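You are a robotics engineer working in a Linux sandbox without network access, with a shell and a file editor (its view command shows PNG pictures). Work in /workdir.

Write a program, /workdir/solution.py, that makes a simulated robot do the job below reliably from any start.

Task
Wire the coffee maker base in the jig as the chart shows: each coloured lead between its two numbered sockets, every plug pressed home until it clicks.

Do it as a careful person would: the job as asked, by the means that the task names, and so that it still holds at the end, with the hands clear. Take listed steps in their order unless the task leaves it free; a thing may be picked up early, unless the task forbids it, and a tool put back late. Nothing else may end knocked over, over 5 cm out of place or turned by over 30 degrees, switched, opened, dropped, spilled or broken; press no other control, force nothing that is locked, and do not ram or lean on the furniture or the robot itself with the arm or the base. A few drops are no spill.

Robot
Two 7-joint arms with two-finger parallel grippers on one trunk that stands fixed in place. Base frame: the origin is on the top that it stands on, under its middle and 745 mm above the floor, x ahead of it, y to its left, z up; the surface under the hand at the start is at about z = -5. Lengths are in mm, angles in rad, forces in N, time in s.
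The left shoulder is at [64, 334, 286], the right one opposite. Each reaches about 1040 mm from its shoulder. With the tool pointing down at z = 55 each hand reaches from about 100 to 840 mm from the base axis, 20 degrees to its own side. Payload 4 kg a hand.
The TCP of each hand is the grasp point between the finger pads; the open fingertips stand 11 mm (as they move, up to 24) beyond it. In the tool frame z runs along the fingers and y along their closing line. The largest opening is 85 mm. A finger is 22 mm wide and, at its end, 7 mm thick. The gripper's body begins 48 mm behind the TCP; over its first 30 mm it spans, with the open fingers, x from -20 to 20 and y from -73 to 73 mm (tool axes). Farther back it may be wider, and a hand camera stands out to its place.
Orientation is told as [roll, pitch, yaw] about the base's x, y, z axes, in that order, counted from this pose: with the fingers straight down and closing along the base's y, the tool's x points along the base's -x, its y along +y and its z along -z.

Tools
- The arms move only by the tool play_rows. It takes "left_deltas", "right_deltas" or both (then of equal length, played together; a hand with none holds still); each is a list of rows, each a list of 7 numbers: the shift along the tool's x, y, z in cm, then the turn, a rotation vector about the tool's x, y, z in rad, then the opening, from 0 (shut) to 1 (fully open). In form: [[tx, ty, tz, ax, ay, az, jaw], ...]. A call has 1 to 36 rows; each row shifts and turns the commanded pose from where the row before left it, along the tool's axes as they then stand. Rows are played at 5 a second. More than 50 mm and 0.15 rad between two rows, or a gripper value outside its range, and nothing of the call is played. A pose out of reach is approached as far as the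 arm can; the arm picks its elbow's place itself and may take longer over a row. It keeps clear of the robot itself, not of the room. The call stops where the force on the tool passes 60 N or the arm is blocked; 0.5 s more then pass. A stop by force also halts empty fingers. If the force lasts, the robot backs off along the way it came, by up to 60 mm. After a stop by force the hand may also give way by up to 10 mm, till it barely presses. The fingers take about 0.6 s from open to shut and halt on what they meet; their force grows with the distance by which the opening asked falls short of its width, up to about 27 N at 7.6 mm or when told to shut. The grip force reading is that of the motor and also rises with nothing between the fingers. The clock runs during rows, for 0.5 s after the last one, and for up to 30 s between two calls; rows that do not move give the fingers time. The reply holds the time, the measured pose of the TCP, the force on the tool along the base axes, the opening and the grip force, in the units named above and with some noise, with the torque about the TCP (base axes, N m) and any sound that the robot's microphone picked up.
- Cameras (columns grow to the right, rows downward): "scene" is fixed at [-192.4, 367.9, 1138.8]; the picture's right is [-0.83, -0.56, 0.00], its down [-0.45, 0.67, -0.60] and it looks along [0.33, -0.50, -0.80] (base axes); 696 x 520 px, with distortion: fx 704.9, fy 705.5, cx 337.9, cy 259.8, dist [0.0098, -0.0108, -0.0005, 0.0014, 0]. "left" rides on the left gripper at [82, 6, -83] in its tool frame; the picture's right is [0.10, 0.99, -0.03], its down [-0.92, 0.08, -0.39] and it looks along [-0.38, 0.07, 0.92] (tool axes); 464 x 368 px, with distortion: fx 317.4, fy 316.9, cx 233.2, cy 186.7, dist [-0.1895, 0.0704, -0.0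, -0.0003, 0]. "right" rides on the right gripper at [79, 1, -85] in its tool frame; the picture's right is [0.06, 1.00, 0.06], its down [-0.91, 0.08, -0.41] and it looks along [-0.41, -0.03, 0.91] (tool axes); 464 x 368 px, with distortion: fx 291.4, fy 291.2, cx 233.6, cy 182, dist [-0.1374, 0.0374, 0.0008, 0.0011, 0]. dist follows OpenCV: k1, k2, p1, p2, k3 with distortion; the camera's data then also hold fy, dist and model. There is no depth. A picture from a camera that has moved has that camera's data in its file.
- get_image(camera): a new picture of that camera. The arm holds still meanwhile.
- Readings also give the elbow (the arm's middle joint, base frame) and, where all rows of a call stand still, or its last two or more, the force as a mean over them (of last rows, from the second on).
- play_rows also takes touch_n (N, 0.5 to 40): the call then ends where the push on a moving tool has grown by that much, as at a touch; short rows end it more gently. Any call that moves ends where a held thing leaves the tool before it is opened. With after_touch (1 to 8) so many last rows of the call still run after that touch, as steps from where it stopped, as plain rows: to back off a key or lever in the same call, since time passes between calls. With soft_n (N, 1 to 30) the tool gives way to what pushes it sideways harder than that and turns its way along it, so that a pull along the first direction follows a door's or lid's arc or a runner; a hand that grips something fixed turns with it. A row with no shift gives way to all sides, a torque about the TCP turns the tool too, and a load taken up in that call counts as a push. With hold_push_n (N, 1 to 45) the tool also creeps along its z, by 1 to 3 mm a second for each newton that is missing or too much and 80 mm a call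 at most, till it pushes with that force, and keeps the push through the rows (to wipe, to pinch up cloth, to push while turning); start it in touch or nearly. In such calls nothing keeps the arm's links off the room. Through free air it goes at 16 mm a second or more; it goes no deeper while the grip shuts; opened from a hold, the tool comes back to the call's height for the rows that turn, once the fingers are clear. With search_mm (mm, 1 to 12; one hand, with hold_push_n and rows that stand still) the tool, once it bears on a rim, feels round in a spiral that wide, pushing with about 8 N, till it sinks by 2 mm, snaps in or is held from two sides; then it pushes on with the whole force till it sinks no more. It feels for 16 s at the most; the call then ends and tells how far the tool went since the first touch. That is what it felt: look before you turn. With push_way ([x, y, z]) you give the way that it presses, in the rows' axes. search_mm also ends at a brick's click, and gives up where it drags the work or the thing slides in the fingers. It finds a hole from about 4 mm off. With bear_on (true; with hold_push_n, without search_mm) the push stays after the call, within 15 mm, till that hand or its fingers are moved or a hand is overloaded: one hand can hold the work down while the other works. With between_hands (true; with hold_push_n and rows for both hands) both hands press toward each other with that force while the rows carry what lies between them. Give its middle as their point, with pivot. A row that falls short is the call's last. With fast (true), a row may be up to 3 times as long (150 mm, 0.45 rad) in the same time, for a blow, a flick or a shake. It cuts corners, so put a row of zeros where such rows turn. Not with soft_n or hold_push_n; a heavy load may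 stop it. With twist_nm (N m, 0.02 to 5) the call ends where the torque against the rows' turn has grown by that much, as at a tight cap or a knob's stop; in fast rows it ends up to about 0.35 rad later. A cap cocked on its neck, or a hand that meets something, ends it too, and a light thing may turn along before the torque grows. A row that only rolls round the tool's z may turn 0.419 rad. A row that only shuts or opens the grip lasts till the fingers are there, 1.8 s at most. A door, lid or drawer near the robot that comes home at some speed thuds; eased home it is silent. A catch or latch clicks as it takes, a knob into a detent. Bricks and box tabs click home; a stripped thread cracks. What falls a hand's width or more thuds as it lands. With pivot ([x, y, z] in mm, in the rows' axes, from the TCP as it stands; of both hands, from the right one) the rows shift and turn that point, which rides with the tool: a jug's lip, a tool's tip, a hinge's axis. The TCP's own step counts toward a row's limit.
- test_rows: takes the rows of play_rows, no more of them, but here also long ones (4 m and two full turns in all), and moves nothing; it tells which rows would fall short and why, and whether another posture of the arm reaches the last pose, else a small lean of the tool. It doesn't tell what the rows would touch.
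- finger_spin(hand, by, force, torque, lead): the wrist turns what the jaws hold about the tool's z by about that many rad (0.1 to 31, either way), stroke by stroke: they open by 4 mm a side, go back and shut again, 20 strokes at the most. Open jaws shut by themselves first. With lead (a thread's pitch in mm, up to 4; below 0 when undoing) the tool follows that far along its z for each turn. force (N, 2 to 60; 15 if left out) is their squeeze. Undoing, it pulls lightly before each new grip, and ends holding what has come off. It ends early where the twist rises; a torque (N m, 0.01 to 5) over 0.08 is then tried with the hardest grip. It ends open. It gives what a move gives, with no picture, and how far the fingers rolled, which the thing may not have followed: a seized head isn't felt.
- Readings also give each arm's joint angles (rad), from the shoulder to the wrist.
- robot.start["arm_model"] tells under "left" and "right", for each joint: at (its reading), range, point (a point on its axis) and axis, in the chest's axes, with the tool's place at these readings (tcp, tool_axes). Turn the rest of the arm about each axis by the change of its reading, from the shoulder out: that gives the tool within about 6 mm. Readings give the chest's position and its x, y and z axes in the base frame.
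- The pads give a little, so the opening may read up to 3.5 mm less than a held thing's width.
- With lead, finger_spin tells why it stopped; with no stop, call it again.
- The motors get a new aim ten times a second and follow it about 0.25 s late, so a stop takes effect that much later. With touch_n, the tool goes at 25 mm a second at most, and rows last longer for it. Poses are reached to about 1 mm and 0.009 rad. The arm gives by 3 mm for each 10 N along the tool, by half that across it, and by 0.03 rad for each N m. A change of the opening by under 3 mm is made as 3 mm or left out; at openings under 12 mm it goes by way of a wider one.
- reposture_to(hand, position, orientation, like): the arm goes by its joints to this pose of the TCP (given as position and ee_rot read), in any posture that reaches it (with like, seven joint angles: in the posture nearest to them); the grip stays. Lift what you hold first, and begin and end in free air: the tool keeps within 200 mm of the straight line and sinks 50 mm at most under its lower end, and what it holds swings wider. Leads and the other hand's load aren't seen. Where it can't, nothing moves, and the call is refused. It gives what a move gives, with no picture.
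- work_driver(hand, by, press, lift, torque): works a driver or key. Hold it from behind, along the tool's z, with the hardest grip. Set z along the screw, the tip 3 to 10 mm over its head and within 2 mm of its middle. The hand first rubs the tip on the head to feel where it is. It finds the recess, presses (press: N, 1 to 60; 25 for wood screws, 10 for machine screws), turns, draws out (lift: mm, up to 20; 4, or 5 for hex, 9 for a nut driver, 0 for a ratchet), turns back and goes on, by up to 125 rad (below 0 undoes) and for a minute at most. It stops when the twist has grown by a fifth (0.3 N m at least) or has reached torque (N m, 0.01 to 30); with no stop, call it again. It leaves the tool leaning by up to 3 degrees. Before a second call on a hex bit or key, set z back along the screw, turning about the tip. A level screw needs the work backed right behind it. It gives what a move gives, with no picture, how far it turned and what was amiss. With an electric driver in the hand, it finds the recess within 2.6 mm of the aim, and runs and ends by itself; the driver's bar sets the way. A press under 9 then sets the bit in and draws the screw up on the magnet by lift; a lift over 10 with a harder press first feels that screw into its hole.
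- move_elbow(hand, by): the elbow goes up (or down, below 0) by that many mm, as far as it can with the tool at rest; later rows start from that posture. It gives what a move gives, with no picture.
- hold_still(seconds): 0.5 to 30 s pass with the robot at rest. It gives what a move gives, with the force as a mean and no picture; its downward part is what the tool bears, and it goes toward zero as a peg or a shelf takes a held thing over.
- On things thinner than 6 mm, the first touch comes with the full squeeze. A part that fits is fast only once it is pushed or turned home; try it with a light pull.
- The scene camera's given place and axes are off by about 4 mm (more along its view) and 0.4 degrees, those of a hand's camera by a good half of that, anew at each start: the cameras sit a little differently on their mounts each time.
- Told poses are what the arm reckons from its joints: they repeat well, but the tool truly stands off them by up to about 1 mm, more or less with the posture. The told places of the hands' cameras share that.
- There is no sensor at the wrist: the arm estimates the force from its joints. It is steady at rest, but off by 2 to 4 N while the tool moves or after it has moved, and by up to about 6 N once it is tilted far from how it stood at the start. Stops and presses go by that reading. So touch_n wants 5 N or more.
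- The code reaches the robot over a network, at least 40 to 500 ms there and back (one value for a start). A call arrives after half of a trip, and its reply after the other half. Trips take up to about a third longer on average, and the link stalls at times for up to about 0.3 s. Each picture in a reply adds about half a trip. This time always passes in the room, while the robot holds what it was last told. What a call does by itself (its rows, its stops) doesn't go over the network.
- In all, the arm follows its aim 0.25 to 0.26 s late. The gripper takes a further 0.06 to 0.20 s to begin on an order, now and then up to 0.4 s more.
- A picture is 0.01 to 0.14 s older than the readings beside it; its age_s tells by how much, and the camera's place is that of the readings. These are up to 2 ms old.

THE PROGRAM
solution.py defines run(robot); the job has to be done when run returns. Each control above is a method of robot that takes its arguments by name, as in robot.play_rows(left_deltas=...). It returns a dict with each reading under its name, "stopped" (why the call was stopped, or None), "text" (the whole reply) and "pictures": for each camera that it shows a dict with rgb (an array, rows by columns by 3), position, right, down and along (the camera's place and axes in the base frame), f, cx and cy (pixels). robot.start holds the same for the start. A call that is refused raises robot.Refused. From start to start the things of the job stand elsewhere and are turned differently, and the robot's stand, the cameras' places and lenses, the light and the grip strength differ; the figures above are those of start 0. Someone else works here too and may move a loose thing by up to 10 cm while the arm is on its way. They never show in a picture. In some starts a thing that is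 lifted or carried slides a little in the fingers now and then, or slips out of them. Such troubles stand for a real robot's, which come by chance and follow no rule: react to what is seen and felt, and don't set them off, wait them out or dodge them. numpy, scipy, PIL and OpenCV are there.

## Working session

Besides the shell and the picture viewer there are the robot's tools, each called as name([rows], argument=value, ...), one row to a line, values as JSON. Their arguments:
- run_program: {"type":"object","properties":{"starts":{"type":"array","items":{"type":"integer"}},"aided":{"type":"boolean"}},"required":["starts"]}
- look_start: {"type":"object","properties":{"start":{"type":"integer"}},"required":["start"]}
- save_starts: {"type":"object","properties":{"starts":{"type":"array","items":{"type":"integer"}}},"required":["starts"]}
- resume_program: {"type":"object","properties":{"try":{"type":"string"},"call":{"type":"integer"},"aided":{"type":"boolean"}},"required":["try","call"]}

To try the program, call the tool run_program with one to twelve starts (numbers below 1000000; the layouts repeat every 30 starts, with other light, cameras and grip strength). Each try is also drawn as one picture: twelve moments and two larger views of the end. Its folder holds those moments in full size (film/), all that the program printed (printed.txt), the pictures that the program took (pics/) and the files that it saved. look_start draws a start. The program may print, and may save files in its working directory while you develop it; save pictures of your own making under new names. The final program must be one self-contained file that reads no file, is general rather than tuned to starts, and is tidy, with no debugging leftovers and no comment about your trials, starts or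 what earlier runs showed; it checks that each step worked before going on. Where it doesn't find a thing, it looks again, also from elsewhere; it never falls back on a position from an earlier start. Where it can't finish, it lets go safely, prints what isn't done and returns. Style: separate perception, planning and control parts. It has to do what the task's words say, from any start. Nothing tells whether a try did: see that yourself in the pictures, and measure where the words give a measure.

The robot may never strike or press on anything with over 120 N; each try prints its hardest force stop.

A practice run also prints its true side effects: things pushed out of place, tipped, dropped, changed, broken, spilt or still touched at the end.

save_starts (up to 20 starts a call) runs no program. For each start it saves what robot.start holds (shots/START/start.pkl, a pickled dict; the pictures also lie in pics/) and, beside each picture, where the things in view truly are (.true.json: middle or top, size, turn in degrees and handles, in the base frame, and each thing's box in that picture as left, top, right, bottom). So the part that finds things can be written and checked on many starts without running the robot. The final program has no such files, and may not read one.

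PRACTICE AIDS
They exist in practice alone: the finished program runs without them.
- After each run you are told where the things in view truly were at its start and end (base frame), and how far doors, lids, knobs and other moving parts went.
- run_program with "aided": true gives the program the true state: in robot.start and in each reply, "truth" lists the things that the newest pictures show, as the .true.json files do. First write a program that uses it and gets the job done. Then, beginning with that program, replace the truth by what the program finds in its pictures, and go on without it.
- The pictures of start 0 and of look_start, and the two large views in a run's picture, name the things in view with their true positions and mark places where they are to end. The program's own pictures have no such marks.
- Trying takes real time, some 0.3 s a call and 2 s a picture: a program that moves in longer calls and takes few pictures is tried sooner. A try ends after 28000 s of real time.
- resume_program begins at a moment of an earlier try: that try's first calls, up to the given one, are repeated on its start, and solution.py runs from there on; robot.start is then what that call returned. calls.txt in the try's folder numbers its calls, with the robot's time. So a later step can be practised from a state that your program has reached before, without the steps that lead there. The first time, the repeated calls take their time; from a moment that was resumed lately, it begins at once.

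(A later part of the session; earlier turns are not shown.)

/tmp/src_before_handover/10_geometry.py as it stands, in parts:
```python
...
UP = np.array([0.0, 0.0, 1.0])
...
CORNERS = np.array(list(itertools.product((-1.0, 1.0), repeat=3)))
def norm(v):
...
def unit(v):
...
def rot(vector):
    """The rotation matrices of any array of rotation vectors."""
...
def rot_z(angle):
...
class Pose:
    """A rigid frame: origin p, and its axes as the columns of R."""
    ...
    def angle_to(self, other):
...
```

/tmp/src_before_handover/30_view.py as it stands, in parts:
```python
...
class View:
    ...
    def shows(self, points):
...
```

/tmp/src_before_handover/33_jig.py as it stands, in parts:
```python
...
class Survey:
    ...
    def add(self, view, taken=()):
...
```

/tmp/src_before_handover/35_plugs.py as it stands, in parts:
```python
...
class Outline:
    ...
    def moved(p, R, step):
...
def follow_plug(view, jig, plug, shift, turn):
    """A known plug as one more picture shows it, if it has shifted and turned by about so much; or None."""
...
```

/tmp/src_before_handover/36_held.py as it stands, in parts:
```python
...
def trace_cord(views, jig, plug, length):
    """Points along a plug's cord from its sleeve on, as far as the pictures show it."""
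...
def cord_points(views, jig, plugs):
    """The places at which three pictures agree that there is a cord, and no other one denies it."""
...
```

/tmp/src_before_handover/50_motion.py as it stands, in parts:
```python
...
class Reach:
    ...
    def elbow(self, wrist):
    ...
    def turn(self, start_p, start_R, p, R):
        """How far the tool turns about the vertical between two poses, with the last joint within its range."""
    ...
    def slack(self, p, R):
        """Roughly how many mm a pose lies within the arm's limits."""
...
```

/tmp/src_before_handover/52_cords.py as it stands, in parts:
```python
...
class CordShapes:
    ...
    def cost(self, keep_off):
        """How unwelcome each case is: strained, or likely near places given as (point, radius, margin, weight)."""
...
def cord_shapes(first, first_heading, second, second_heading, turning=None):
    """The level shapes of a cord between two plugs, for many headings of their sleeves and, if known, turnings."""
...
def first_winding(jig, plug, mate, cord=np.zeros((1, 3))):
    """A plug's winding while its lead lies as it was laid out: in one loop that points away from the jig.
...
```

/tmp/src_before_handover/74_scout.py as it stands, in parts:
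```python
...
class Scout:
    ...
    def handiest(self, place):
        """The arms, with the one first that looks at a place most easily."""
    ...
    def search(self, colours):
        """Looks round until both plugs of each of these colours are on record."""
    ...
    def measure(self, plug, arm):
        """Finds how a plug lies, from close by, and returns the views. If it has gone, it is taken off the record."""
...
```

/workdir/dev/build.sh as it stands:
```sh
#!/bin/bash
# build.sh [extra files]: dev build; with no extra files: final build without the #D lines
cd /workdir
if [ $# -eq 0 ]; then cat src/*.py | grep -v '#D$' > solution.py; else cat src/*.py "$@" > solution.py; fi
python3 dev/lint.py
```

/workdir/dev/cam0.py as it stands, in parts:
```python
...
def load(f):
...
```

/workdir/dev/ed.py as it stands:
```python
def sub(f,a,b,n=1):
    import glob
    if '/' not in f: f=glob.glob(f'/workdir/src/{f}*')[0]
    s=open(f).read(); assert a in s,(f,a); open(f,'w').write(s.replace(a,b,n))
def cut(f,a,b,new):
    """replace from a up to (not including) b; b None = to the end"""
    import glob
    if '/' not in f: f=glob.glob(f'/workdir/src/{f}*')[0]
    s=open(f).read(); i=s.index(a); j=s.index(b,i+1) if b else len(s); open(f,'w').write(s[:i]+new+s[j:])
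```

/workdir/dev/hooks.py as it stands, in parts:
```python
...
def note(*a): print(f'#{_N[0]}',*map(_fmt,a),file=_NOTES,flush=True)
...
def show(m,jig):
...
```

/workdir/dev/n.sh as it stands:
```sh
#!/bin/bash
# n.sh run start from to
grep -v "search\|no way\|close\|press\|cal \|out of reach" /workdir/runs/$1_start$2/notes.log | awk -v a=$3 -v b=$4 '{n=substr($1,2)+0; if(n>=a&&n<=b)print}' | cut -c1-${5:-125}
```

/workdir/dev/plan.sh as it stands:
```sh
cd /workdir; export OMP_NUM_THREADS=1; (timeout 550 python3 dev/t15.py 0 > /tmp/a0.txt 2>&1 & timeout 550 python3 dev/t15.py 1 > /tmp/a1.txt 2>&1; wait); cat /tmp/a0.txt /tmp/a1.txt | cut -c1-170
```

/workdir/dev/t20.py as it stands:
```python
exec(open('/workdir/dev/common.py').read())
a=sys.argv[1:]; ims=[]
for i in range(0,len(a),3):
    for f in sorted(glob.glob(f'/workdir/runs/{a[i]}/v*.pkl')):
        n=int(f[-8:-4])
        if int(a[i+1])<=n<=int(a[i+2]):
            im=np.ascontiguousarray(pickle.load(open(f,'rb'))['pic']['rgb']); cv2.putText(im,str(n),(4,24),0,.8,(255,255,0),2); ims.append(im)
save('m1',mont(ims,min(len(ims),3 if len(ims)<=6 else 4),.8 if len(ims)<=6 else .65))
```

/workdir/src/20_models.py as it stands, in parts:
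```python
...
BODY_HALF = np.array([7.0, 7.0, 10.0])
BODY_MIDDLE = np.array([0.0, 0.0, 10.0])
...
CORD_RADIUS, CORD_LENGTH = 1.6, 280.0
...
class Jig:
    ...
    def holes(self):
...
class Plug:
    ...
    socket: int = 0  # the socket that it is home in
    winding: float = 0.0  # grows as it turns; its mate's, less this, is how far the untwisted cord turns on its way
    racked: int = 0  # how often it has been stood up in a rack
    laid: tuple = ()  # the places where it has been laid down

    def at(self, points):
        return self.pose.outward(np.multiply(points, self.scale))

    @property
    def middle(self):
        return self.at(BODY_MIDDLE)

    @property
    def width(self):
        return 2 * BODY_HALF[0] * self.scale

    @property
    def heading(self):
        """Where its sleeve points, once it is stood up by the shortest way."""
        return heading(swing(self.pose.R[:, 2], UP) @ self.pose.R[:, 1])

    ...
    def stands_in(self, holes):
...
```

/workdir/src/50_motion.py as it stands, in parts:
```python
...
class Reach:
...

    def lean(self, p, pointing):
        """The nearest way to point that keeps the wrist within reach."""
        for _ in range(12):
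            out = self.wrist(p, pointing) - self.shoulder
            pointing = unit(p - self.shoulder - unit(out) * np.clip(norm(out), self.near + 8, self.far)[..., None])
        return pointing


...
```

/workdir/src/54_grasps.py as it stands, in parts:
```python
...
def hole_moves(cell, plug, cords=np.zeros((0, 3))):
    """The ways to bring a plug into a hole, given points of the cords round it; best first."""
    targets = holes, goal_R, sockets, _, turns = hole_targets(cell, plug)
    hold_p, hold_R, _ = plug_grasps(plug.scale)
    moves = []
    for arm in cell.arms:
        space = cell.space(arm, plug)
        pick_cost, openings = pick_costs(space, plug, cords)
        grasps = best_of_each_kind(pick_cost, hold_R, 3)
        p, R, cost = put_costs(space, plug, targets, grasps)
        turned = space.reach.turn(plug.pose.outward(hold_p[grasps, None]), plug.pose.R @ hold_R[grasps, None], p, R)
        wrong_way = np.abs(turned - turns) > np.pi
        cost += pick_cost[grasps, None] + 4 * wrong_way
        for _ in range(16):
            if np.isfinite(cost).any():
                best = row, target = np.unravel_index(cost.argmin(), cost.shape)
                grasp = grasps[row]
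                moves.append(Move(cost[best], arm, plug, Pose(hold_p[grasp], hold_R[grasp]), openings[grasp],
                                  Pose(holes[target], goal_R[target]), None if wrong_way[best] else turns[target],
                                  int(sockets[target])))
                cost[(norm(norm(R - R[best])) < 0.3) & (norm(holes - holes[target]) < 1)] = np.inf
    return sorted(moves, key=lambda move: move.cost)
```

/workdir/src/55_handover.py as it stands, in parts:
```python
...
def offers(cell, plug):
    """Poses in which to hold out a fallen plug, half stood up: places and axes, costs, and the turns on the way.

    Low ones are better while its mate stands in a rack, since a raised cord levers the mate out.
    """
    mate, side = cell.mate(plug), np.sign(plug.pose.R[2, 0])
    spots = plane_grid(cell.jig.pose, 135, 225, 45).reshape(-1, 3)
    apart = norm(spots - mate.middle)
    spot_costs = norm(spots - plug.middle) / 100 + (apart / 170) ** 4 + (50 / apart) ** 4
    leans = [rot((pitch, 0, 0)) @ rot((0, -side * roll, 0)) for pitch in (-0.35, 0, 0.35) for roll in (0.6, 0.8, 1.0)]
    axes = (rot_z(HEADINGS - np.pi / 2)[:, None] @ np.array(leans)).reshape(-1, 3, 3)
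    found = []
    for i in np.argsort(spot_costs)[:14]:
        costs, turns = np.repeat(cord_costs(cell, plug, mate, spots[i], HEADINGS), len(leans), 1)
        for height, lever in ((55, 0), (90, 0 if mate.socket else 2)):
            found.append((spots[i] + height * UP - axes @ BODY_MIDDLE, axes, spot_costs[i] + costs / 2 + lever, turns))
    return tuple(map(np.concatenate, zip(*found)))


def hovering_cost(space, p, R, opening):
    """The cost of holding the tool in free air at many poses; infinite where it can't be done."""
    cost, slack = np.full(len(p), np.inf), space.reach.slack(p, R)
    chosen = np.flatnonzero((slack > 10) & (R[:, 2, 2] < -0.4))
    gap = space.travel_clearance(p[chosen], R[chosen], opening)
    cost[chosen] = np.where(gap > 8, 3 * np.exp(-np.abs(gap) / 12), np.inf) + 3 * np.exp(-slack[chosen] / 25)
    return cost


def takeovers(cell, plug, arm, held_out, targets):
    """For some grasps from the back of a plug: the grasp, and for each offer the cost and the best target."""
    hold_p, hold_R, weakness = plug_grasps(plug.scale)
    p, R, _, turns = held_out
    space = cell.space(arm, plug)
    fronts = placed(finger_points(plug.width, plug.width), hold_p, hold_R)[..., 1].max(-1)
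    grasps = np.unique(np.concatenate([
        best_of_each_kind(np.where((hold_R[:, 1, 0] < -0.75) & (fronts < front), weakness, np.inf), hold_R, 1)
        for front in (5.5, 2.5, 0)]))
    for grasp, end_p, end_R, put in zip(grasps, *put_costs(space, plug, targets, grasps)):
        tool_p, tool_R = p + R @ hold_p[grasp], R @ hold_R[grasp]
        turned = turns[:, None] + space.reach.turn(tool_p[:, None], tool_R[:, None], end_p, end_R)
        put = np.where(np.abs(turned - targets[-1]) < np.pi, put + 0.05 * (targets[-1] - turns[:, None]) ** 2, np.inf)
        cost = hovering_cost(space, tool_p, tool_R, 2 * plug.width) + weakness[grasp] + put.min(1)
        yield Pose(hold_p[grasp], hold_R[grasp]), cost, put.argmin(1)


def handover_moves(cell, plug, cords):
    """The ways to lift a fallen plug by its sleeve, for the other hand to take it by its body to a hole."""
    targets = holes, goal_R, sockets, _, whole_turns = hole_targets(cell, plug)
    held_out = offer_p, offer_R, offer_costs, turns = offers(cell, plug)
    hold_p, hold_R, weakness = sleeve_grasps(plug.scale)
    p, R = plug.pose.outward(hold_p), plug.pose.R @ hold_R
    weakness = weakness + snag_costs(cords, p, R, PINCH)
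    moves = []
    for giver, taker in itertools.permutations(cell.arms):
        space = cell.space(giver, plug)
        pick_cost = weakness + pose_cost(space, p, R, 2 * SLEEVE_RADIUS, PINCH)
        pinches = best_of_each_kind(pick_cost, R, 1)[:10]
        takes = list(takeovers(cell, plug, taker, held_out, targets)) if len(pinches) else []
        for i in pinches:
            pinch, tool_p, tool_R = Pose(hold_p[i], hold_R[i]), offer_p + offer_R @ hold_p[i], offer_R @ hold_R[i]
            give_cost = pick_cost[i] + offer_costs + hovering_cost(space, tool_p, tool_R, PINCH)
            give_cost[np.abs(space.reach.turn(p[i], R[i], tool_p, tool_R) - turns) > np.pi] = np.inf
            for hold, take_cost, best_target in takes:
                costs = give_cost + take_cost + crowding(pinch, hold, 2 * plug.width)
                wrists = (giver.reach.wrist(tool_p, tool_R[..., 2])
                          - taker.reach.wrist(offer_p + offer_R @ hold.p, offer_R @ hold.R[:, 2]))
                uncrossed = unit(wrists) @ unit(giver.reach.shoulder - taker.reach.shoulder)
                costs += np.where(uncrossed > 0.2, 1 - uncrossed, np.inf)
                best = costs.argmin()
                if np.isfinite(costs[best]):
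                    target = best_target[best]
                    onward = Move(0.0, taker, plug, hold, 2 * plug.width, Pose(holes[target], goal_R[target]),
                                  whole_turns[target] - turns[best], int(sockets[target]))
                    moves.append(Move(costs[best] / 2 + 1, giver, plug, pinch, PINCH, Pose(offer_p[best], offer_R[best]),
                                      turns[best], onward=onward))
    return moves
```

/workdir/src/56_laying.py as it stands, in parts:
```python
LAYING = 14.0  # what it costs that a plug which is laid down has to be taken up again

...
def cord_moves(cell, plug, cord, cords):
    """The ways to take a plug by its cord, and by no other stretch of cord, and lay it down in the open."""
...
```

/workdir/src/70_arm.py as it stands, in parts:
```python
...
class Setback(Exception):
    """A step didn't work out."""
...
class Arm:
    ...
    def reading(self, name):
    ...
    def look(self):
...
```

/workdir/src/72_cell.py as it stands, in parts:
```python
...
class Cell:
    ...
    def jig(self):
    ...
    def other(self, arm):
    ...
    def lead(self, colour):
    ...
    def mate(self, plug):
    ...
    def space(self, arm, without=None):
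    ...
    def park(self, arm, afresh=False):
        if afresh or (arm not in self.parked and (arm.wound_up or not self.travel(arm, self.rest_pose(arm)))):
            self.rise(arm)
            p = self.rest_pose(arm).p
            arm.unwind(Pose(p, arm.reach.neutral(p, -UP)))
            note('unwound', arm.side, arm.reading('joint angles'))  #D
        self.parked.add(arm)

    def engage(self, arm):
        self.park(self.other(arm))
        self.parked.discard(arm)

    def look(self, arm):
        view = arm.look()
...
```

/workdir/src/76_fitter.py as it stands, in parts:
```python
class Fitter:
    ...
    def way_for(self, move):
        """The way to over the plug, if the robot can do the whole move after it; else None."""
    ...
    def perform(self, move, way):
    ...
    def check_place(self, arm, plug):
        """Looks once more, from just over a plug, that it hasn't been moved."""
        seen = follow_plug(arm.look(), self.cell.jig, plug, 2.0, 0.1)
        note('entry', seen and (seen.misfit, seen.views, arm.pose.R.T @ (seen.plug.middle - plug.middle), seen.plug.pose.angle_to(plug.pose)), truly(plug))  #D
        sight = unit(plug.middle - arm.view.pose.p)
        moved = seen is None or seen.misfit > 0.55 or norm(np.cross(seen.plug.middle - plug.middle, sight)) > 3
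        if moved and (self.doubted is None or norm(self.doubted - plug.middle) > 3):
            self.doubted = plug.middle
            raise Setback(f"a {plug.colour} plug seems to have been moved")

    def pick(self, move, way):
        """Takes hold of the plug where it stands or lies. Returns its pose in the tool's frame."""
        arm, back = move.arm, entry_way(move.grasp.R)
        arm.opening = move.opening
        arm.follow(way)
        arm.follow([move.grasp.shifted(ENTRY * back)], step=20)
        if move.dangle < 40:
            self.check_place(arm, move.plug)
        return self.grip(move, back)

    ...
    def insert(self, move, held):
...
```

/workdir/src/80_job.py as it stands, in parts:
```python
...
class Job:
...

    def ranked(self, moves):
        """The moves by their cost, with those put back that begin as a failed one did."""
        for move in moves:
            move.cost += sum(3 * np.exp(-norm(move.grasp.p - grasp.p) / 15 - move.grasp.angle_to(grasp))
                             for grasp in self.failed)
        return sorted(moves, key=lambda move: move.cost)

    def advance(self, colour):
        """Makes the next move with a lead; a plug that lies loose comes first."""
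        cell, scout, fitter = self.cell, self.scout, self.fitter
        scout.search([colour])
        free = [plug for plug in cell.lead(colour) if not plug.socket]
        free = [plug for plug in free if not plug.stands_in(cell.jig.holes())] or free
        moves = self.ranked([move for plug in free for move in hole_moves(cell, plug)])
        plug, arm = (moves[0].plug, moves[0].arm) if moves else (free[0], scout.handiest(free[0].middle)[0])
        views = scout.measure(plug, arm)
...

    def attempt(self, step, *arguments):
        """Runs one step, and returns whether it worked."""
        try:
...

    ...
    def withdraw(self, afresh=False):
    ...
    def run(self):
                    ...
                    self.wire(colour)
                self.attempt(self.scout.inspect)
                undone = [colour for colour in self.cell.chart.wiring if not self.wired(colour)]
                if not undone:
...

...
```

```bash
cd /workdir && for s in 0 5 9 12 19; do echo "== $s"; dev/n.sh 019 $s 0 999 135 | grep -v "entry\|aim\|measure" | awk '/probe/{n++; next} {if(n){print "   probes",n; n=0} print}'; done
```

```text
== 0
#63 MOVE brown 2.6 l x-88>3 h150 x t3/0 turn29
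#70 grip 14.40 14.50 [-2.8 -0.8 1.8] [26.8] err[-0.32 0.30 -0.77] yaw-0 tilt3/2
   probes 2
#86 in err[0.34 0.02 -0.31] yaw0 tilt0/1
#103 MOVE brown 10.8 r x-14>0 h-180 x t20/66 turn39 at[-2.1 127.7 83.5] then 0.0 l x-14>1 h120 x t93/0 turn-60
#107 SETBACK a brown plug seems to have been moved
#120 MOVE brown 11.5 r x-14>0 h165 x t18/56 turn26 at[-3.7 127.2 84.9] then 0.0 l x-14>1 h120 x t94/0 turn-45
#127 grip 6.50 14.50 [3.2 0.5 2.7] [26.3] err[-0.02 0.37 -0.17] yaw-3 tilt94/95
#135 offered (0.18 1.00 [0.20 -1.05 -0.01] err[1.02 -0.12 -0.32] yaw-2 tilt59/61) err[0.31 0.07 0.24] yaw-1 tilt60/61
#137 offered (0.08 1.00 [-0.23 0.04 -0.06] err[0.94 -0.27 -0.21] yaw-3 tilt59/61) err[1.02 -0.12 -0.32] yaw-2 tilt59/61
#142 grip 14.40 14.50 [-0.2 -0.5 1.6] [26.8] err[0.94 -0.27 -0.21] yaw-2 tilt59/61
   probes 1
#156 in err[-0.36 0.56 -0.37] yaw-1 tilt0/3
== 5
#61 MOVE green 13.6 l x74>0 h0 x t36/51 turn53 at[90.1 -126.6 84.6] then 0.0 r x74>0 h30 x t89/0 turn30
#68 grip 6.00 13.54 [2.3 -0.7 2.5] [18.5] err[1.2 0.6 0.2] yaw-3 tilt89/90
#76 offered (0.17 1.00 [0.72 -0.59 0.01] err[0.69 0.78 -1.06] yaw-2 tilt57/58) err[1.11 1.04 -0.42] yaw-1 tilt57/58
#78 offered (0.13 1.00 [-0.16 0.02 0.03] err[0.81 0.92 -0.94] yaw-1 tilt57/57) err[0.69 0.78 -1.06] yaw-2 tilt57/57
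#83 grip 13.70 13.54 [0.1 -1.2 -0.4] [19.7] err[0.8 1.9 -0.9] yaw-2 tilt57/57
#87 unwound left [0.1 0.2 0.0 1.5 0.0 1.5 0.0]
   probes 1
#96 in err[0.87 0.96 -0.57] yaw-1 tilt0/2
#105 MOVE green 6.3 r x69>8 h30 x t0/0 turn0
#112 grip 13.70 13.54 [1.10 0.30 0.70] [19.9] err[0.24 -0.48 0.52] yaw0 tilt0/0
   probes 1
#122 in err[0.17 0.51 0.54] yaw0 tilt0/0
#138 MOVE green 5.0 r x26>7 h-75 x t10/10 turn-91
#145 grip 13.70 13.54 [1.3 -2.3 0.4] [19.7] err[-0.21 0.82 -0.50] yaw1 tilt0/1
   probes 1
#156 in err[-0.13 0.35 0.53] yaw-0 tilt0/0
== 9
#65 MOVE red 10.4 r x-51>0 h-150 x t30/64 turn-34 at[-41.8 -98.0 84.9] then 0.0 l x-51>4 h-135 x t90/0 turn15
#72 grip 6.10 13.30 [0.5 2.2 3.2] [47.0] err[-0.17 -0.34 -0.19] yaw-112 tilt90/90
#80 offered (0.17 0.99 [0.1 -1.8 -0.1] err[0.79 0.75 -0.02] yaw-1 tilt59/59) err[-0.50 0.07 0.75] yaw2 tilt60/59
#82 offered (0.12 1.00 [-0.09 0.03 -0.01] err[0.81 0.69 0.05] yaw-2 tilt58/59) err[0.79 0.75 -0.02] yaw-1 tilt59/59
#87 grip 13.60 13.30 [2.2 -1.6 -0.3] [48.5] err[0.81 0.69 -0.95] yaw-2 tilt58/59
   probes 7
#131 in err[-0.02 -0.36 -0.64] yaw0 tilt0/2
#145 MOVE red 3.8 l x-25>5 h-105 x t0/0 turn52
#152 grip 13.10 13.30 [0.00 0.10 -0.50] [48.9] err[0.35 0.67 0.07] yaw0 tilt0/0
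   probes 3
#172 in err[-0.05 0.19 0.59] yaw0 tilt0/0
#189 SETBACK the left hand finds no place to look from
#191 unwound left [0.1 0.2 -0.0 1.5 0.0 1.5 -0.0]
== 12
#64 MOVE brown 12.5 r x-19>0 h-180 x t27/48 turn53 at[42.3 127.9 83.5] then 0.0 l x-19>1 h90 x t89/0 turn-90
#68 SETBACK a brown plug seems to have been moved
#81 MOVE brown 12.9 r x-18>0 h-180 x t28/48 turn51 at[42.3 127.9 83.5] then 0.0 l x-18>1 h90 x t92/0 turn-90
#88 grip 5.90 14.24 [-1.4 0.9 0.6] [88.6] err[-0.66 -0.45 0.85] yaw3 tilt92/90
#96 offered (0.33 1.00 [0.33 -0.07 0.02] err[-0.77 -0.05 -0.03] yaw2 tilt48/48) err[-0.62 -0.21 0.21] yaw2 tilt49/48
#98 offered (0.21 1.00 [-0.24 -0.59 0.01] err[-0.40 -0.27 -0.16] yaw-0 tilt47/48) err[-0.77 -0.05 -0.03] yaw2 tilt48/48
#103 grip 14.40 14.24 [0.1 1.2 -0.1] [91.0] err[-0.40 -0.27 -0.16] yaw-0 tilt47/49
#107 unwound right [-1.3 0.2 -0.2 1.4 0.0 1.5 -0.0]
   probes 1
#118 in err[0.62 0.05 0.35] yaw0 tilt0/1
#129 MOVE brown 3.8 r x-73>3 h135 x t0/0 turn84
#136 grip 14.40 14.24 [-0.2 0.9 1.4] [90.7] err[1.13 0.44 -0.17] yaw-1 tilt0/1
   probes 1
#146 in err[-0.27 0.56 0.31] yaw0 tilt0/1
#159 unwound right [-1.2 0.2 -0.2 1.4 0.0 1.5 -0.0]
== 19
#69 MOVE red 23.0 l x-25>0 h-32 x t14/14 turn-120 s52 to[-170.2 -65.9]
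#75 grip 0.80 14.34 [0.60 -1.10 0.40] [79.4] err[1.2 -1.1 0.3] yaw-2 tilt89/88
#81 laid err[-7.5 9.6 0.8] yaw-30 tilt89/90
#96 MOVE red 14.9 l x-162>0 h105 x t1/38 turn-287 at[-52.3 -94.6 84.9] then 0.0 r x-162>0 h-150 x t89/30 turn105
#103 grip 6.50 14.34 [0.50 0.30 -0.10] [78.7] err[-0.40 -0.30 0.80] yaw28 tilt90/90
#113 offered (0.29 1.00 [0.75 0.20 0.24] err[-0.46 -0.64 -0.80] yaw-2 tilt58/58) err[-1.02 -0.83 -0.25] yaw-1 tilt59/58
#115 offered (0.31 1.00 [-0.15 -0.22 0.17] err[-0.47 -0.73 -0.39] yaw1 tilt58/58) err[-0.46 -0.64 -0.80] yaw-2 tilt58/58
#120 grip 14.40 14.34 [-1.2 0.5 1.0] [79.6] err[-0.47 -0.73 -0.39] yaw1 tilt58/58
   probes 1
#134 in err[0.13 0.11 0.48] yaw1 tilt0/1
#153 MOVE red 3.4 r x-25>4 h-165 x t23/10 turn1
#160 grip 14.40 14.34 [-0.80 0.20 0.80] [79.5] err[-0.24 -0.30 -0.08] yaw0 tilt13/13
   probes 1
#170 in err[-0.18 -0.00 0.24] yaw0 tilt0/0
#183 SETBACK a red plug is no longer where it was
#205 unwound right [-1.3 0.2 -0.2 1.4 0.0 1.5 -0.0]
#206 MOVE red 20.6 l x-126>5 h-45 y t23/70 turn-100
#213 grip 14.40 14.34 [1.8 0.4 -0.7] [79.5] err[-0.25 0.68 1.19] yaw-19 tilt92/90
   probes 1
#224 in err[-0.40 -0.85 0.20] yaw-2 tilt0/4
#239 unwound left [0.1 0.2 -0.0 1.5 0.0 1.5 -0.0]
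```

```bash
cd /workdir && grep -c "no way" runs/019_start*/notes.log; grep "no way" runs/019_start19/notes.log | cut -c1-140 | awk 'NR%4==1' | head -20; grep "^#6[0-9] \|^#19[5-9] \|^#20[0-6]" runs/019_start19/calls.log | sed 's/ F\[[^]]*\]//' | cut -c1-330 | head -24; echo; grep "^#17[5-9] \|^#18[0-2]" runs/019_start9/calls.log | cut -c1-400; python dev/t20.py 019_start19 60 62 019_start19 84 96 019_start19 115 153 019_start19 177 177 019_start19 200 204
```

```text
runs/019_start0/notes.log:0
runs/019_start12/notes.log:0
runs/019_start19/notes.log:0
runs/019_start5/notes.log:0
runs/019_start9/notes.log:0
#60 75s t=97.2 get_image None 0 {'camera': 'right'} 
#61 76s t=97.2 test_rows right 20  
#62 79s t=104.4 play_rows right 29  p[288.1, -328.9, 103.4] w85.1 q[-0.01, 0.62, -0.85, 2.35, 0.93, 1.11, -0.03] 
#63 80s t=104.4 get_image None 0 {'camera': 'right'} 
#64 81s t=104.4 test_rows right 10  
#65 82s t=108.5 play_rows right 14  p[270.9, -334.4, 103.9] w85.1 q[-0.46, 0.66, -0.63, 2.07, 0.31, 1.11, -0.4] 
#66 83s t=108.5 get_image None 0 {'camera': 'right'} 
#67 94s t=108.5 test_rows right 19  
#68 96s t=118.6 play_rows right 14  p[231.6, -669.0, 380.7] w85.1 q[-1.24, 0.17, -0.17, 1.44, 0.03, 1.54, -0.42] 
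#69 96s t=118.6 test_rows left 26  
#195 418s t=363.1 test_rows right 17  
#196 421s t=368.9 play_rows right 25  p[182.2, -302.0, 122.3] w22.8 q[-0.34, 0.96, -1.44, 2.34, 0.7, 1.38, -1.17] 
#197 421s t=368.9 get_image None 0 {'camera': 'right'} 
#198 422s t=368.9 test_rows right 9  
#199 424s t=372.9 play_rows right 14  p[249.5, -289.0, 119.8] w22.8 q[-1.03, 0.7, -1.36, 2.37, 0.56, 0.85, -1.8] 
#200 424s t=372.9 get_image None 0 {'camera': 'right'} 
#201 425s t=372.9 test_rows right 16  
#202 428s t=379.2 play_rows right 25  p[214.5, -265.6, 140.9] w22.8 q[0.06, 1.09, -1.64, 2.33, 0.79, 1.7, -0.22] 
#203 429s t=379.2 get_image None 0 {'camera': 'right'} 
#204 435s t=384.4 play_rows right 7  p[214.7, -266.0, 339.4] w22.8 q[-0.37, 0.49, -1.85, 1.93, 0.45, 1.93, 0.48] 
#205 437s t=389.4 reposture_to right 0 {'hand': 'right', 'position': [232.3665261417194, -668.4587968233454, 380.0], 'like': [np.float64(-1.1), 0.4, 0, 1.4, 0, 1.3, 0], 'orientation': [0.0, 0.0, 2.041592653589793]} p[232.1, -668.5, 379.7] w22.8 q[-1.3, 0.17, -0.24, 1.45, 0.04, 1.53, -0.03] 
#206 438s t=389.4 test_rows left 29  

#175 399s t=313.6 test_rows left 14  
#176 401s t=318.4 play_rows left 19  p[272.2, -183.2, 217.2] F[-0.2, 1.4, -0.4] w21.1 q[0.65, 1.05, -1.43, 1.2, -2.1, -1.64, 2.36] 
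#177 402s t=318.4 get_image None 0 {'camera': 'left'} 
#178 402s t=318.4 test_rows left 14  ['left hand would fall short: row 6, 7, 8, 9, 10, 11, 12, 13, 14 (row 6: joint 6, 7 at its end (1 is at the shoulder); short by 1.0 mm and 0.087 rad; another posture of the arm reaches the last pose)']
#179 402s t=318.4 test_rows left 15  ['left hand would fall short: row 7, 8, 9, 10, 11, 12, 13, 14, 15 (row 7: joint 6, 7 at its end (1 is at the shoulder); short by 6.0 mm and 0.209 rad; another posture of the arm reaches the last pose)']
#180 403s t=318.4 test_rows left 12  ['left hand would fall short: row 7, 8, 9, 10, 11, 12 (row 7: joint 6, 7 at its end (1 is at the shoulder); short by 6.0 mm and 0.157 rad; another posture of the arm reaches the last pose)']
#181 403s t=318.4 test_rows left 11  ['left hand would fall short: row 6, 7, 8, 9, 10, 11 (row 6: joint 6, 7 at its end (1 is at the shoulder); short by 3.0 mm and 0.14 rad; another posture of the arm reaches the last pose)']
#182 403s t=318.4 test_rows left 14  ['left hand would fall short: row 6, 7, 8, 9, 10, 11, 12, 13, 14 (row 6: joint 6, 7 at its end (1 is at the shoulder); short by 7.0 mm and 0.175 rad; another posture of the arm reaches the last pose)']
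```

View /workdir/dev/m1.png

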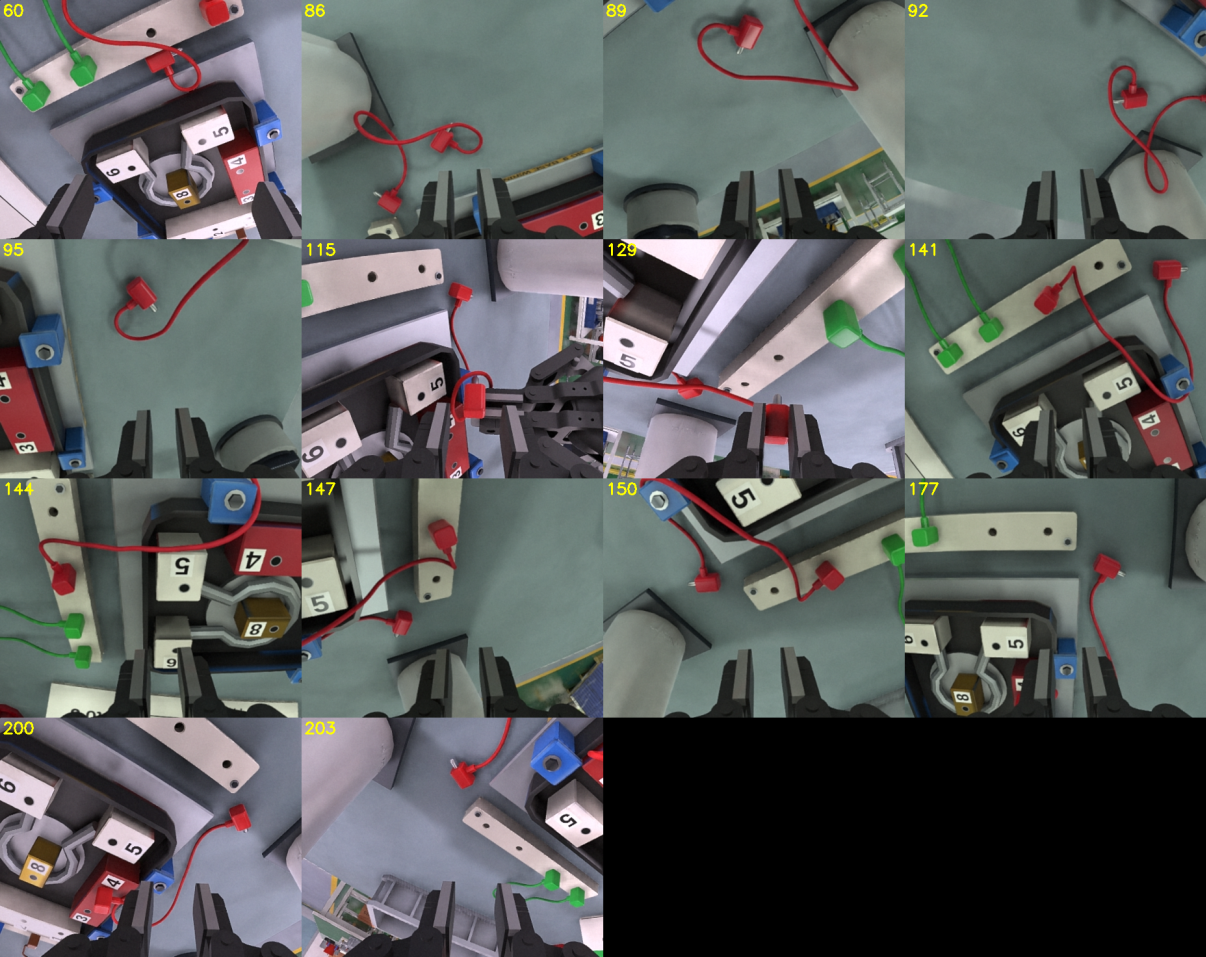

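```bash
cd /workdir && grep "play_rows left" runs/019_start9/calls.log | awk '{n=substr($1,2)+0; if(n>74&&n<100||n>130&&n<160)print}' | sed 's/ F\[[^]]*\]//; s/{[^}]*}//; s/play_rows//' | cut -c1-130 | awk 'NR%2==1'; for s in 0 5 9 12 19; do n=$(grep -m1 offered runs/019_start$s/notes.log | cut -d' ' -f1 | tr -d '#'); for h in left right; do head -$n runs/019_start$s/calls.log | grep "play_rows $h" | tail -1 | sed 's/.* q\[/q[/'; done | tr '\n' ' '; echo; done; python - <<'EOF'
import pickle,numpy as np
s=pickle.load(open('/workdir/shots/0/start.pkl','rb')); print(np.round(s['arm_model']['left']['range'],2).tolist())
EOF
```

```text
#78 143s t=154.7  left 21  p[195.5, -191.0, 130.5] w26.9 q[1.7, 0.76, 0.45, 2.45, -3.06, 1.05, 0.82] 
#81 151s t=158.3  left 4  p[210.5, -235.1, 103.5] w26.9 q[1.76, 0.86, 0.53, 2.29, -3.06, 0.94, 0.74] 
#84 159s t=161.9  left 5  p[214.7, -245.3, 98.3] w26.4 q[1.79, 0.89, 0.59, 2.25, -3.02, 0.9, 0.69] 
#86 168s t=165.6  left 4  p[218.7, -256.9, 90.4] w26.9 q[1.78, 0.92, 0.58, 2.21, -3.02, 0.89, 0.68] 
#93 187s t=176.1  left 6  p[217.8, -256.5, 108.5] w13.6 q[1.79, 0.86, 0.59, 2.22, -3.0, 0.85, 0.68] 
#96 198s t=182.6  left 3  p[221.2, -203.7, 81.8] w13.6 q[1.01, 0.88, -0.51, 1.38, -2.67, -1.0, 0.74] 
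#98 203s t=185.4  left 3  p[221.3, -203.9, 75.7] w13.6 q[1.01, 0.88, -0.51, 1.39, -2.67, -0.99, 0.74] 
#131 299s t=244.9  left 17  p[221.6, -202.9, 65.0] w13.1 q[0.96, 0.92, -0.6, 1.4, -2.57, -1.0, 0.67] ["stopped in row 9 (left hand
#133 303s t=248.1  left 5  p[221.0, -202.7, 111.7] w21.1 q[0.95, 0.86, -0.64, 1.35, -2.6, -1.1, 0.7] 
#143 324s t=259.6  left 14  p[222.9, -337.5, 124.6] w21.1 q[0.85, 1.23, -1.21, 0.91, -2.25, -1.28, 1.49] 
#147 335s t=265.6  left 5  p[229.8, -360.7, 62.3] w27.2 q[1.18, 1.36, -1.0, 0.44, -2.17, -1.53, 1.2] 
#150 343s t=269.8  left 7  p[230.5, -360.6, 40.7] w27.2 q[1.17, 1.39, -1.0, 0.47, -2.16, -1.5, 1.18] 
#152 348s t=272.7  left 2  p[230.4, -360.8, 35.6] w13.1 q[1.17, 1.39, -1.0, 0.47, -2.16, -1.49, 1.18] 
#155 358s t=278.4  left 12  p[234.0, -263.2, 119.0] w13.1 q[0.92, 1.08, -0.95, 1.05, -2.33, -1.35, 0.1] 
#158 366s t=283.7  left 3  p[233.3, -263.7, 77.0] w13.1 q[0.92, 1.13, -0.92, 1.09, -2.3, -1.28, 0.08] 
q[0.52, 0.83, 0.32, 2.08, -1.34, 1.32, 0.94]  q[-0.72, 1.15, -1.06, 2.47, -0.17, 0.1, 2.94]  
q[1.4, 0.84, 0.47, 1.88, -2.62, 0.51, 1.16]  q[-0.97, 0.8, -0.26, 1.98, -0.55, 1.18, -1.99]  
q[1.68, 0.81, 0.44, 2.37, -3.06, 1.03, 0.8]  q[-0.85, 1.0, -0.49, 2.06, -0.08, 1.18, 0.72]  
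q[0.0, 0.62, -0.19, 2.25, -1.12, 0.84, 0.7]  q[-0.4, 1.11, -1.18, 2.3, 0.8, 0.19, 1.81]  
q[1.54, 0.84, -0.05, 1.54, 0.97, 0.87, 2.07]  q[-0.17, 0.87, -0.34, 1.64, 0.01, 1.55, -1.94]  
[[-3.05, 3.05], [-2.2, 2.2], [-3.05, 3.05], [0.03, 2.53], [-3.05, 3.05], [-2.04, 2.04], [-3.05, 3.05]]
```

```bash
cd /workdir && python - <<'EOF'
import sys; sys.path.insert(0,'dev')
from ed import *
sub('50','''    def lean(self, p, pointing):''','''    def fold(self, p, pointing):
        """How far the hand is bent down and inward from the forearm; below 0 the wrist flips over."""
        wrist = self.wrist(p, pointing)
        inward = unit(np.cross(np.cross(UP, wrist - self.shoulder), wrist - self.elbow(wrist)))
        return np.sum(inward * pointing, -1)

    def lean(self, p, pointing):''')
sub('55','''    cost[chosen] = np.where(gap > 8, 3 * np.exp(-np.abs(gap) / 12), np.inf) + 3 * np.exp(-slack[chosen] / 25)
    return cost
''','''    cost[chosen] = np.where(gap > 8, 3 * np.exp(-np.abs(gap) / 12), np.inf) + 3 * np.exp(-slack[chosen] / 25)
    return cost + 6 * np.maximum(0, 0.25 - space.reach.fold(p, R[..., 2]))
''')
cut('55','    leans = [rot((pitch','def hovering_cost','''    leans = [rot((pitch, 0, 0)) @ rot((0, -side * roll, 0)) for pitch in (-0.35, 0, 0.35) for roll in (0.55, 0.8, 1.05)]
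    turns = np.radians(np.arange(-240, 241, 20))
    axes = (rot_z(plug.heading + turns - np.pi / 2)[:, None] @ np.array(leans)).reshape(-1, 3, 3)
    found = []
    for i in np.argsort(spot_costs)[:16]:
        cord = cord_shapes(spots[i], plug.heading + turns, mate.middle, mate.heading,
                           mate.winding - plug.winding - turns)
        for height, lever in ((55, 0), (90, 0 if mate.socket else 2)):
            costs = spot_costs[i] + 0.3 * cord.strain + 0.15 * turns ** 2 + lever
            found.append((spots[i] + height * UP - axes @ BODY_MIDDLE, axes, *np.repeat([costs, turns], len(leans), 1)))
    return tuple(map(np.concatenate, zip(*found)))


''')
cut('55','        turned = turns[:, None]','def handover_moves','''        cost = hovering_cost(space, tool_p, tool_R, 2 * plug.width) + weakness[grasp]
        to_turn = targets[-1] - turns[:, None]
        wrong_way = np.abs(space.reach.turn(tool_p[:, None], tool_R[:, None], end_p, end_R) - to_turn) > np.pi
        put = put + 0.05 * to_turn ** 2 + 8 * wrong_way
        best = np.arange(len(p)), put.argmin(1)
        yield Pose(hold_p[grasp], hold_R[grasp]), cost + put[best], best[1], np.where(wrong_way[best], None, to_turn[best])


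''')
sub('55','and for each offer the cost and the best target.','and for each offer the cost, best target and turn.')
sub('55','holes, goal_R, sockets, _, whole_turns =','holes, goal_R, sockets, _, _ =')
sub('55','for hold, take_cost, best_target in takes','for hold, take_cost, best_target, onward_turns in takes')
sub('55','whole_turns[target] - turns[best]','onward_turns[best]')
sub('55','''        yield Pose(hold_p[grasp], hold_R[grasp]), cost + put[best], best[1], np.where(wrong_way[best], None, to_turn[best])
''','''        yield (Pose(hold_p[grasp], hold_R[grasp]), cost + put[best], best[1],
               np.where(wrong_way[best], None, to_turn[best]))
''')
cut('80','    def advance(self','    def attempt(self','''    def moves_for(self, plug, arm):
        """Takes a close look at a plug with this arm, and returns all that could be done with it."""
        cell = self.cell
        views = self.scout.measure(plug, arm)
        cords = cord_points(views, cell.jig, cell.plugs)
        if plug.stands_in(cell.jig.holes()):
            return hole_moves(cell, plug, cords)
        cord = trace_cord(views, cell.jig, plug, CORD_LENGTH / 2)
        if plug.colour not in self.begun:
            plug.winding = first_winding(cell.jig, plug, cell.mate(plug), cord)
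        return hole_moves(cell, plug, cords) + handover_moves(cell, plug, cords) + cord_moves(cell, plug, cord, cords)

    def next_moves(self, colour):
        """The moves that could come next with a lead. A plug that lies loose comes first, unless it is hard to take."""
        cell, prospects, moves = self.cell, [], []
        for plug in cell.lead(colour):
            if not plug.socket:
                best = min(hole_moves(cell, plug), key=lambda move: move.cost, default=None)
                prospects.append((plug.stands_in(cell.jig.holes()), best.cost if best else np.inf,
                                  plug, best.arm if best else self.scout.handiest(plug.middle)[0]))
        for _, _, plug, arm in sorted(prospects, key=lambda prospect: prospect[:2]):
            if all(move.cost > LAYING for move in moves):
                moves += map(self.doubted, self.moves_for(plug, arm))
        return sorted(moves, key=lambda move: move.cost)

    def advance(self, colour):
        """Makes the next move with a lead."""
        self.scout.search([colour])
        for move in self.next_moves(colour)[:60]:
            self.cell.engage(move.arm)
            way = self.fitter.way_for(move)
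            note('MOVE' if way else 'no way', colour, show(move, self.cell.jig))  #D
            if way is not None:
                self.begun.add(colour)
                self.failed.append(move.grasp)
                self.fitter.perform(move, way)
                self.failed.pop()
                return
        raise Setback(f"no hand can take a {colour} plug")

''')
cut('80','    def ranked(self','    def moves_for','''    def doubted(self, move):
        """The move, made costlier if it begins as a failed one did."""
        move.cost += sum(3 * np.exp(-norm(move.grasp.p - grasp.p) / 15 - move.grasp.angle_to(grasp))
                         for grasp in self.failed)
        return move

''')
sub('54','''cords round it; best first."""''','''cords round it."""''')
sub('54','    return sorted(moves, key=lambda move: move.cost)','    return moves')
sub('56','    return sorted(moves, key=lambda move: move.cost)','    return moves')
sub('70','''    @property
    def wound_up(self):
        joints = self.reading("joint angles")
        return max(abs(joints[2]), abs(joints[4])) > 1.4
''','''    @property
    def windup(self):
        """How far the upper arm or the forearm is rolled out of the plain posture."""
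        return np.abs(self.reading("joint angles")[[2, 4]]).max()
''')
sub('72','arm.wound_up or','arm.windup > 1.4 or')
sub('72','''        self.park(self.other(arm))
''','''        self.park(self.other(arm))
        if arm.windup > 1.9:
            self.park(arm, afresh=True)
''')
sub('76','''        seen = follow_plug(arm.look(), self.cell.jig, plug, 2.0, 0.1)
''','''        if arm.look().shows(plug.at(BODY_MIDDLE + CORNERS * (BODY_HALF + 1))).mean() < 0.6:
            return
        seen = follow_plug(arm.view, self.cell.jig, plug, 2.0, 0.1)
''')
sub('76','''that it hasn't been moved."""''','''that it hasn't been moved, unless the fingers hide it."""''')
sub('76','''        if move.dangle < 40:
            self.check_place(arm, move.plug)
''','''        self.check_place(arm, move.plug)
''')
sub('56','LAYING = 14.0','LAYING = 16.0')
sub('80','''                self.attempt(self.scout.inspect)
''','''                if not self.attempt(self.scout.inspect):
                    self.withdraw(afresh=True)
                    self.attempt(self.scout.inspect)
''')
EOF
grep -h "entry" runs/019_start{0,12}/notes.log | cut -c1-100; bash dev/plan.sh; dev/build.sh dev/hooks.py
```

```text
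#66 entry (0.53 1.00 [-3.8 -0.1 3.1] 0.14) err[-0.32 0.30 -0.77] yaw-0 tilt3/2
#106 entry (0.63 1.00 [-1.2 -0.4 2.5] 0.08) err[-0.21 0.21 -0.49] yaw-17 tilt93/94
#123 entry (0.26 0.59 [0.47 0.53 0.29] 0.07) err[-0.02 0.37 -0.17] yaw1 tilt94/94
#67 entry (0.57 0.16 [-0.02 -0.49 0.18] 0.08) err[0.11 -0.40 0.66] yaw-4 tilt89/90
#84 entry (0.04 0.63 [0.16 -0.44 0.19] 0.03) err[0.34 -0.45 0.85] yaw3 tilt92/90
#132 entry (0.12 1.00 [-1.09 0.64 0.85] 0.03) err[0.13 0.44 -0.17] yaw0 tilt0/0
30 0 brown [-14. 147.  16.] h140 13 9.4 r x-14>0 h180 x t22/66 turn40 [ -2. 128.  83.] then 0.0 l x-14>0 h135 x t91/10 turn-45 [ -0.  -13.6  29.8] 4.2s
36 0 red [  -9. -145.   11.] h-103 0 0.6s
36 12 red [  -9. -145.   23.] h-103 159 6.7 r x-9>0 h-103 x t14/59 turn0.0 [   5. -182.   46.] then 0.0 l x-9>0 h-105 x t91/20 turn-2 [ -0.  -14.8  30.4] 5.3s
38 0 red [ -80. -145.    8.] h25 0 0.6s
38 12 red [ -80. -145.   20.] h25 72 7.1 r x-80>0 h-155 x t21/41 turn-180 [ -90. -186.   47.] then 0.0 l x-80>4 h-135 x t88/0 turn20 [-0.  -7.  28.5] 4.1s
40 0 red [ -18. -145.    8.] h-33 0 0.7s
40 12 red [ -18. -145.   20.] h-33 112 6.6 r x-18>0 h-113 x t7/61 turn-80 [   5. -137.   81.] then 0.0 l x-18>5 h-105 x t92/0 turn8 [-0.  -7.  28.4] 5.4s
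42 0 brown [-17. 142.   9.] h119 12 9.5 l x-17>0 h79 x t34/31 turn-40 [ -8. 182.  85.] then 0.0 r x-17>0 h90 x t97/20 turn11 [ -0.  -17.6  29.4] 2.4s
35 0 green [  74. -140.    9.] h-51 21 9.8 l x74>0 h-31 x t29/44 turn20 [   3. -127.   85.] then 0.0 r x74>0 h30 x t93/0 turn61 [ -0.  -10.   28.5] 4.1s
37 0 green [  62. -148.    8.] h42 6 9.9 r x62>0 h-178 x t17/43 turn140 [ -43. -185.   47.] then 0.0 l x62>0 h-15 x t88/30 turn-197 [ -0.  -19.3  29. ] 2.6s
39 0 red [ -50. -116.   18.] h-116 85 7.9 r x-50>0 h144 x t29/60 turn-100 [  40. -187.   85.] then 0.0 l x-50>4 h-135 x t91/0 turn81 [-0.  -7.  28.4] 4.7s
47 0 blue [ 75. 143.   9.] h154 0 0.7s
47 12 blue [ 75. 143.  21.] h154 159 6.7 l x75>0 h54 x t17/17 turn-100 [130. 142.  50.] then 0.0 r x75>0 h90 x t94/10 turn36 [ -0.  -10.7  30. ] 7.5s
49 0 red [ -25. -150.    9.] h103 30 9.1 r x-25>0 h-137 x t26/59 turn120 [   4. -183.   46.] then 0.0 l x-25>0 h-105 x t94/10 turn32 [ -0.  -13.6  29.7] 4.0s
```

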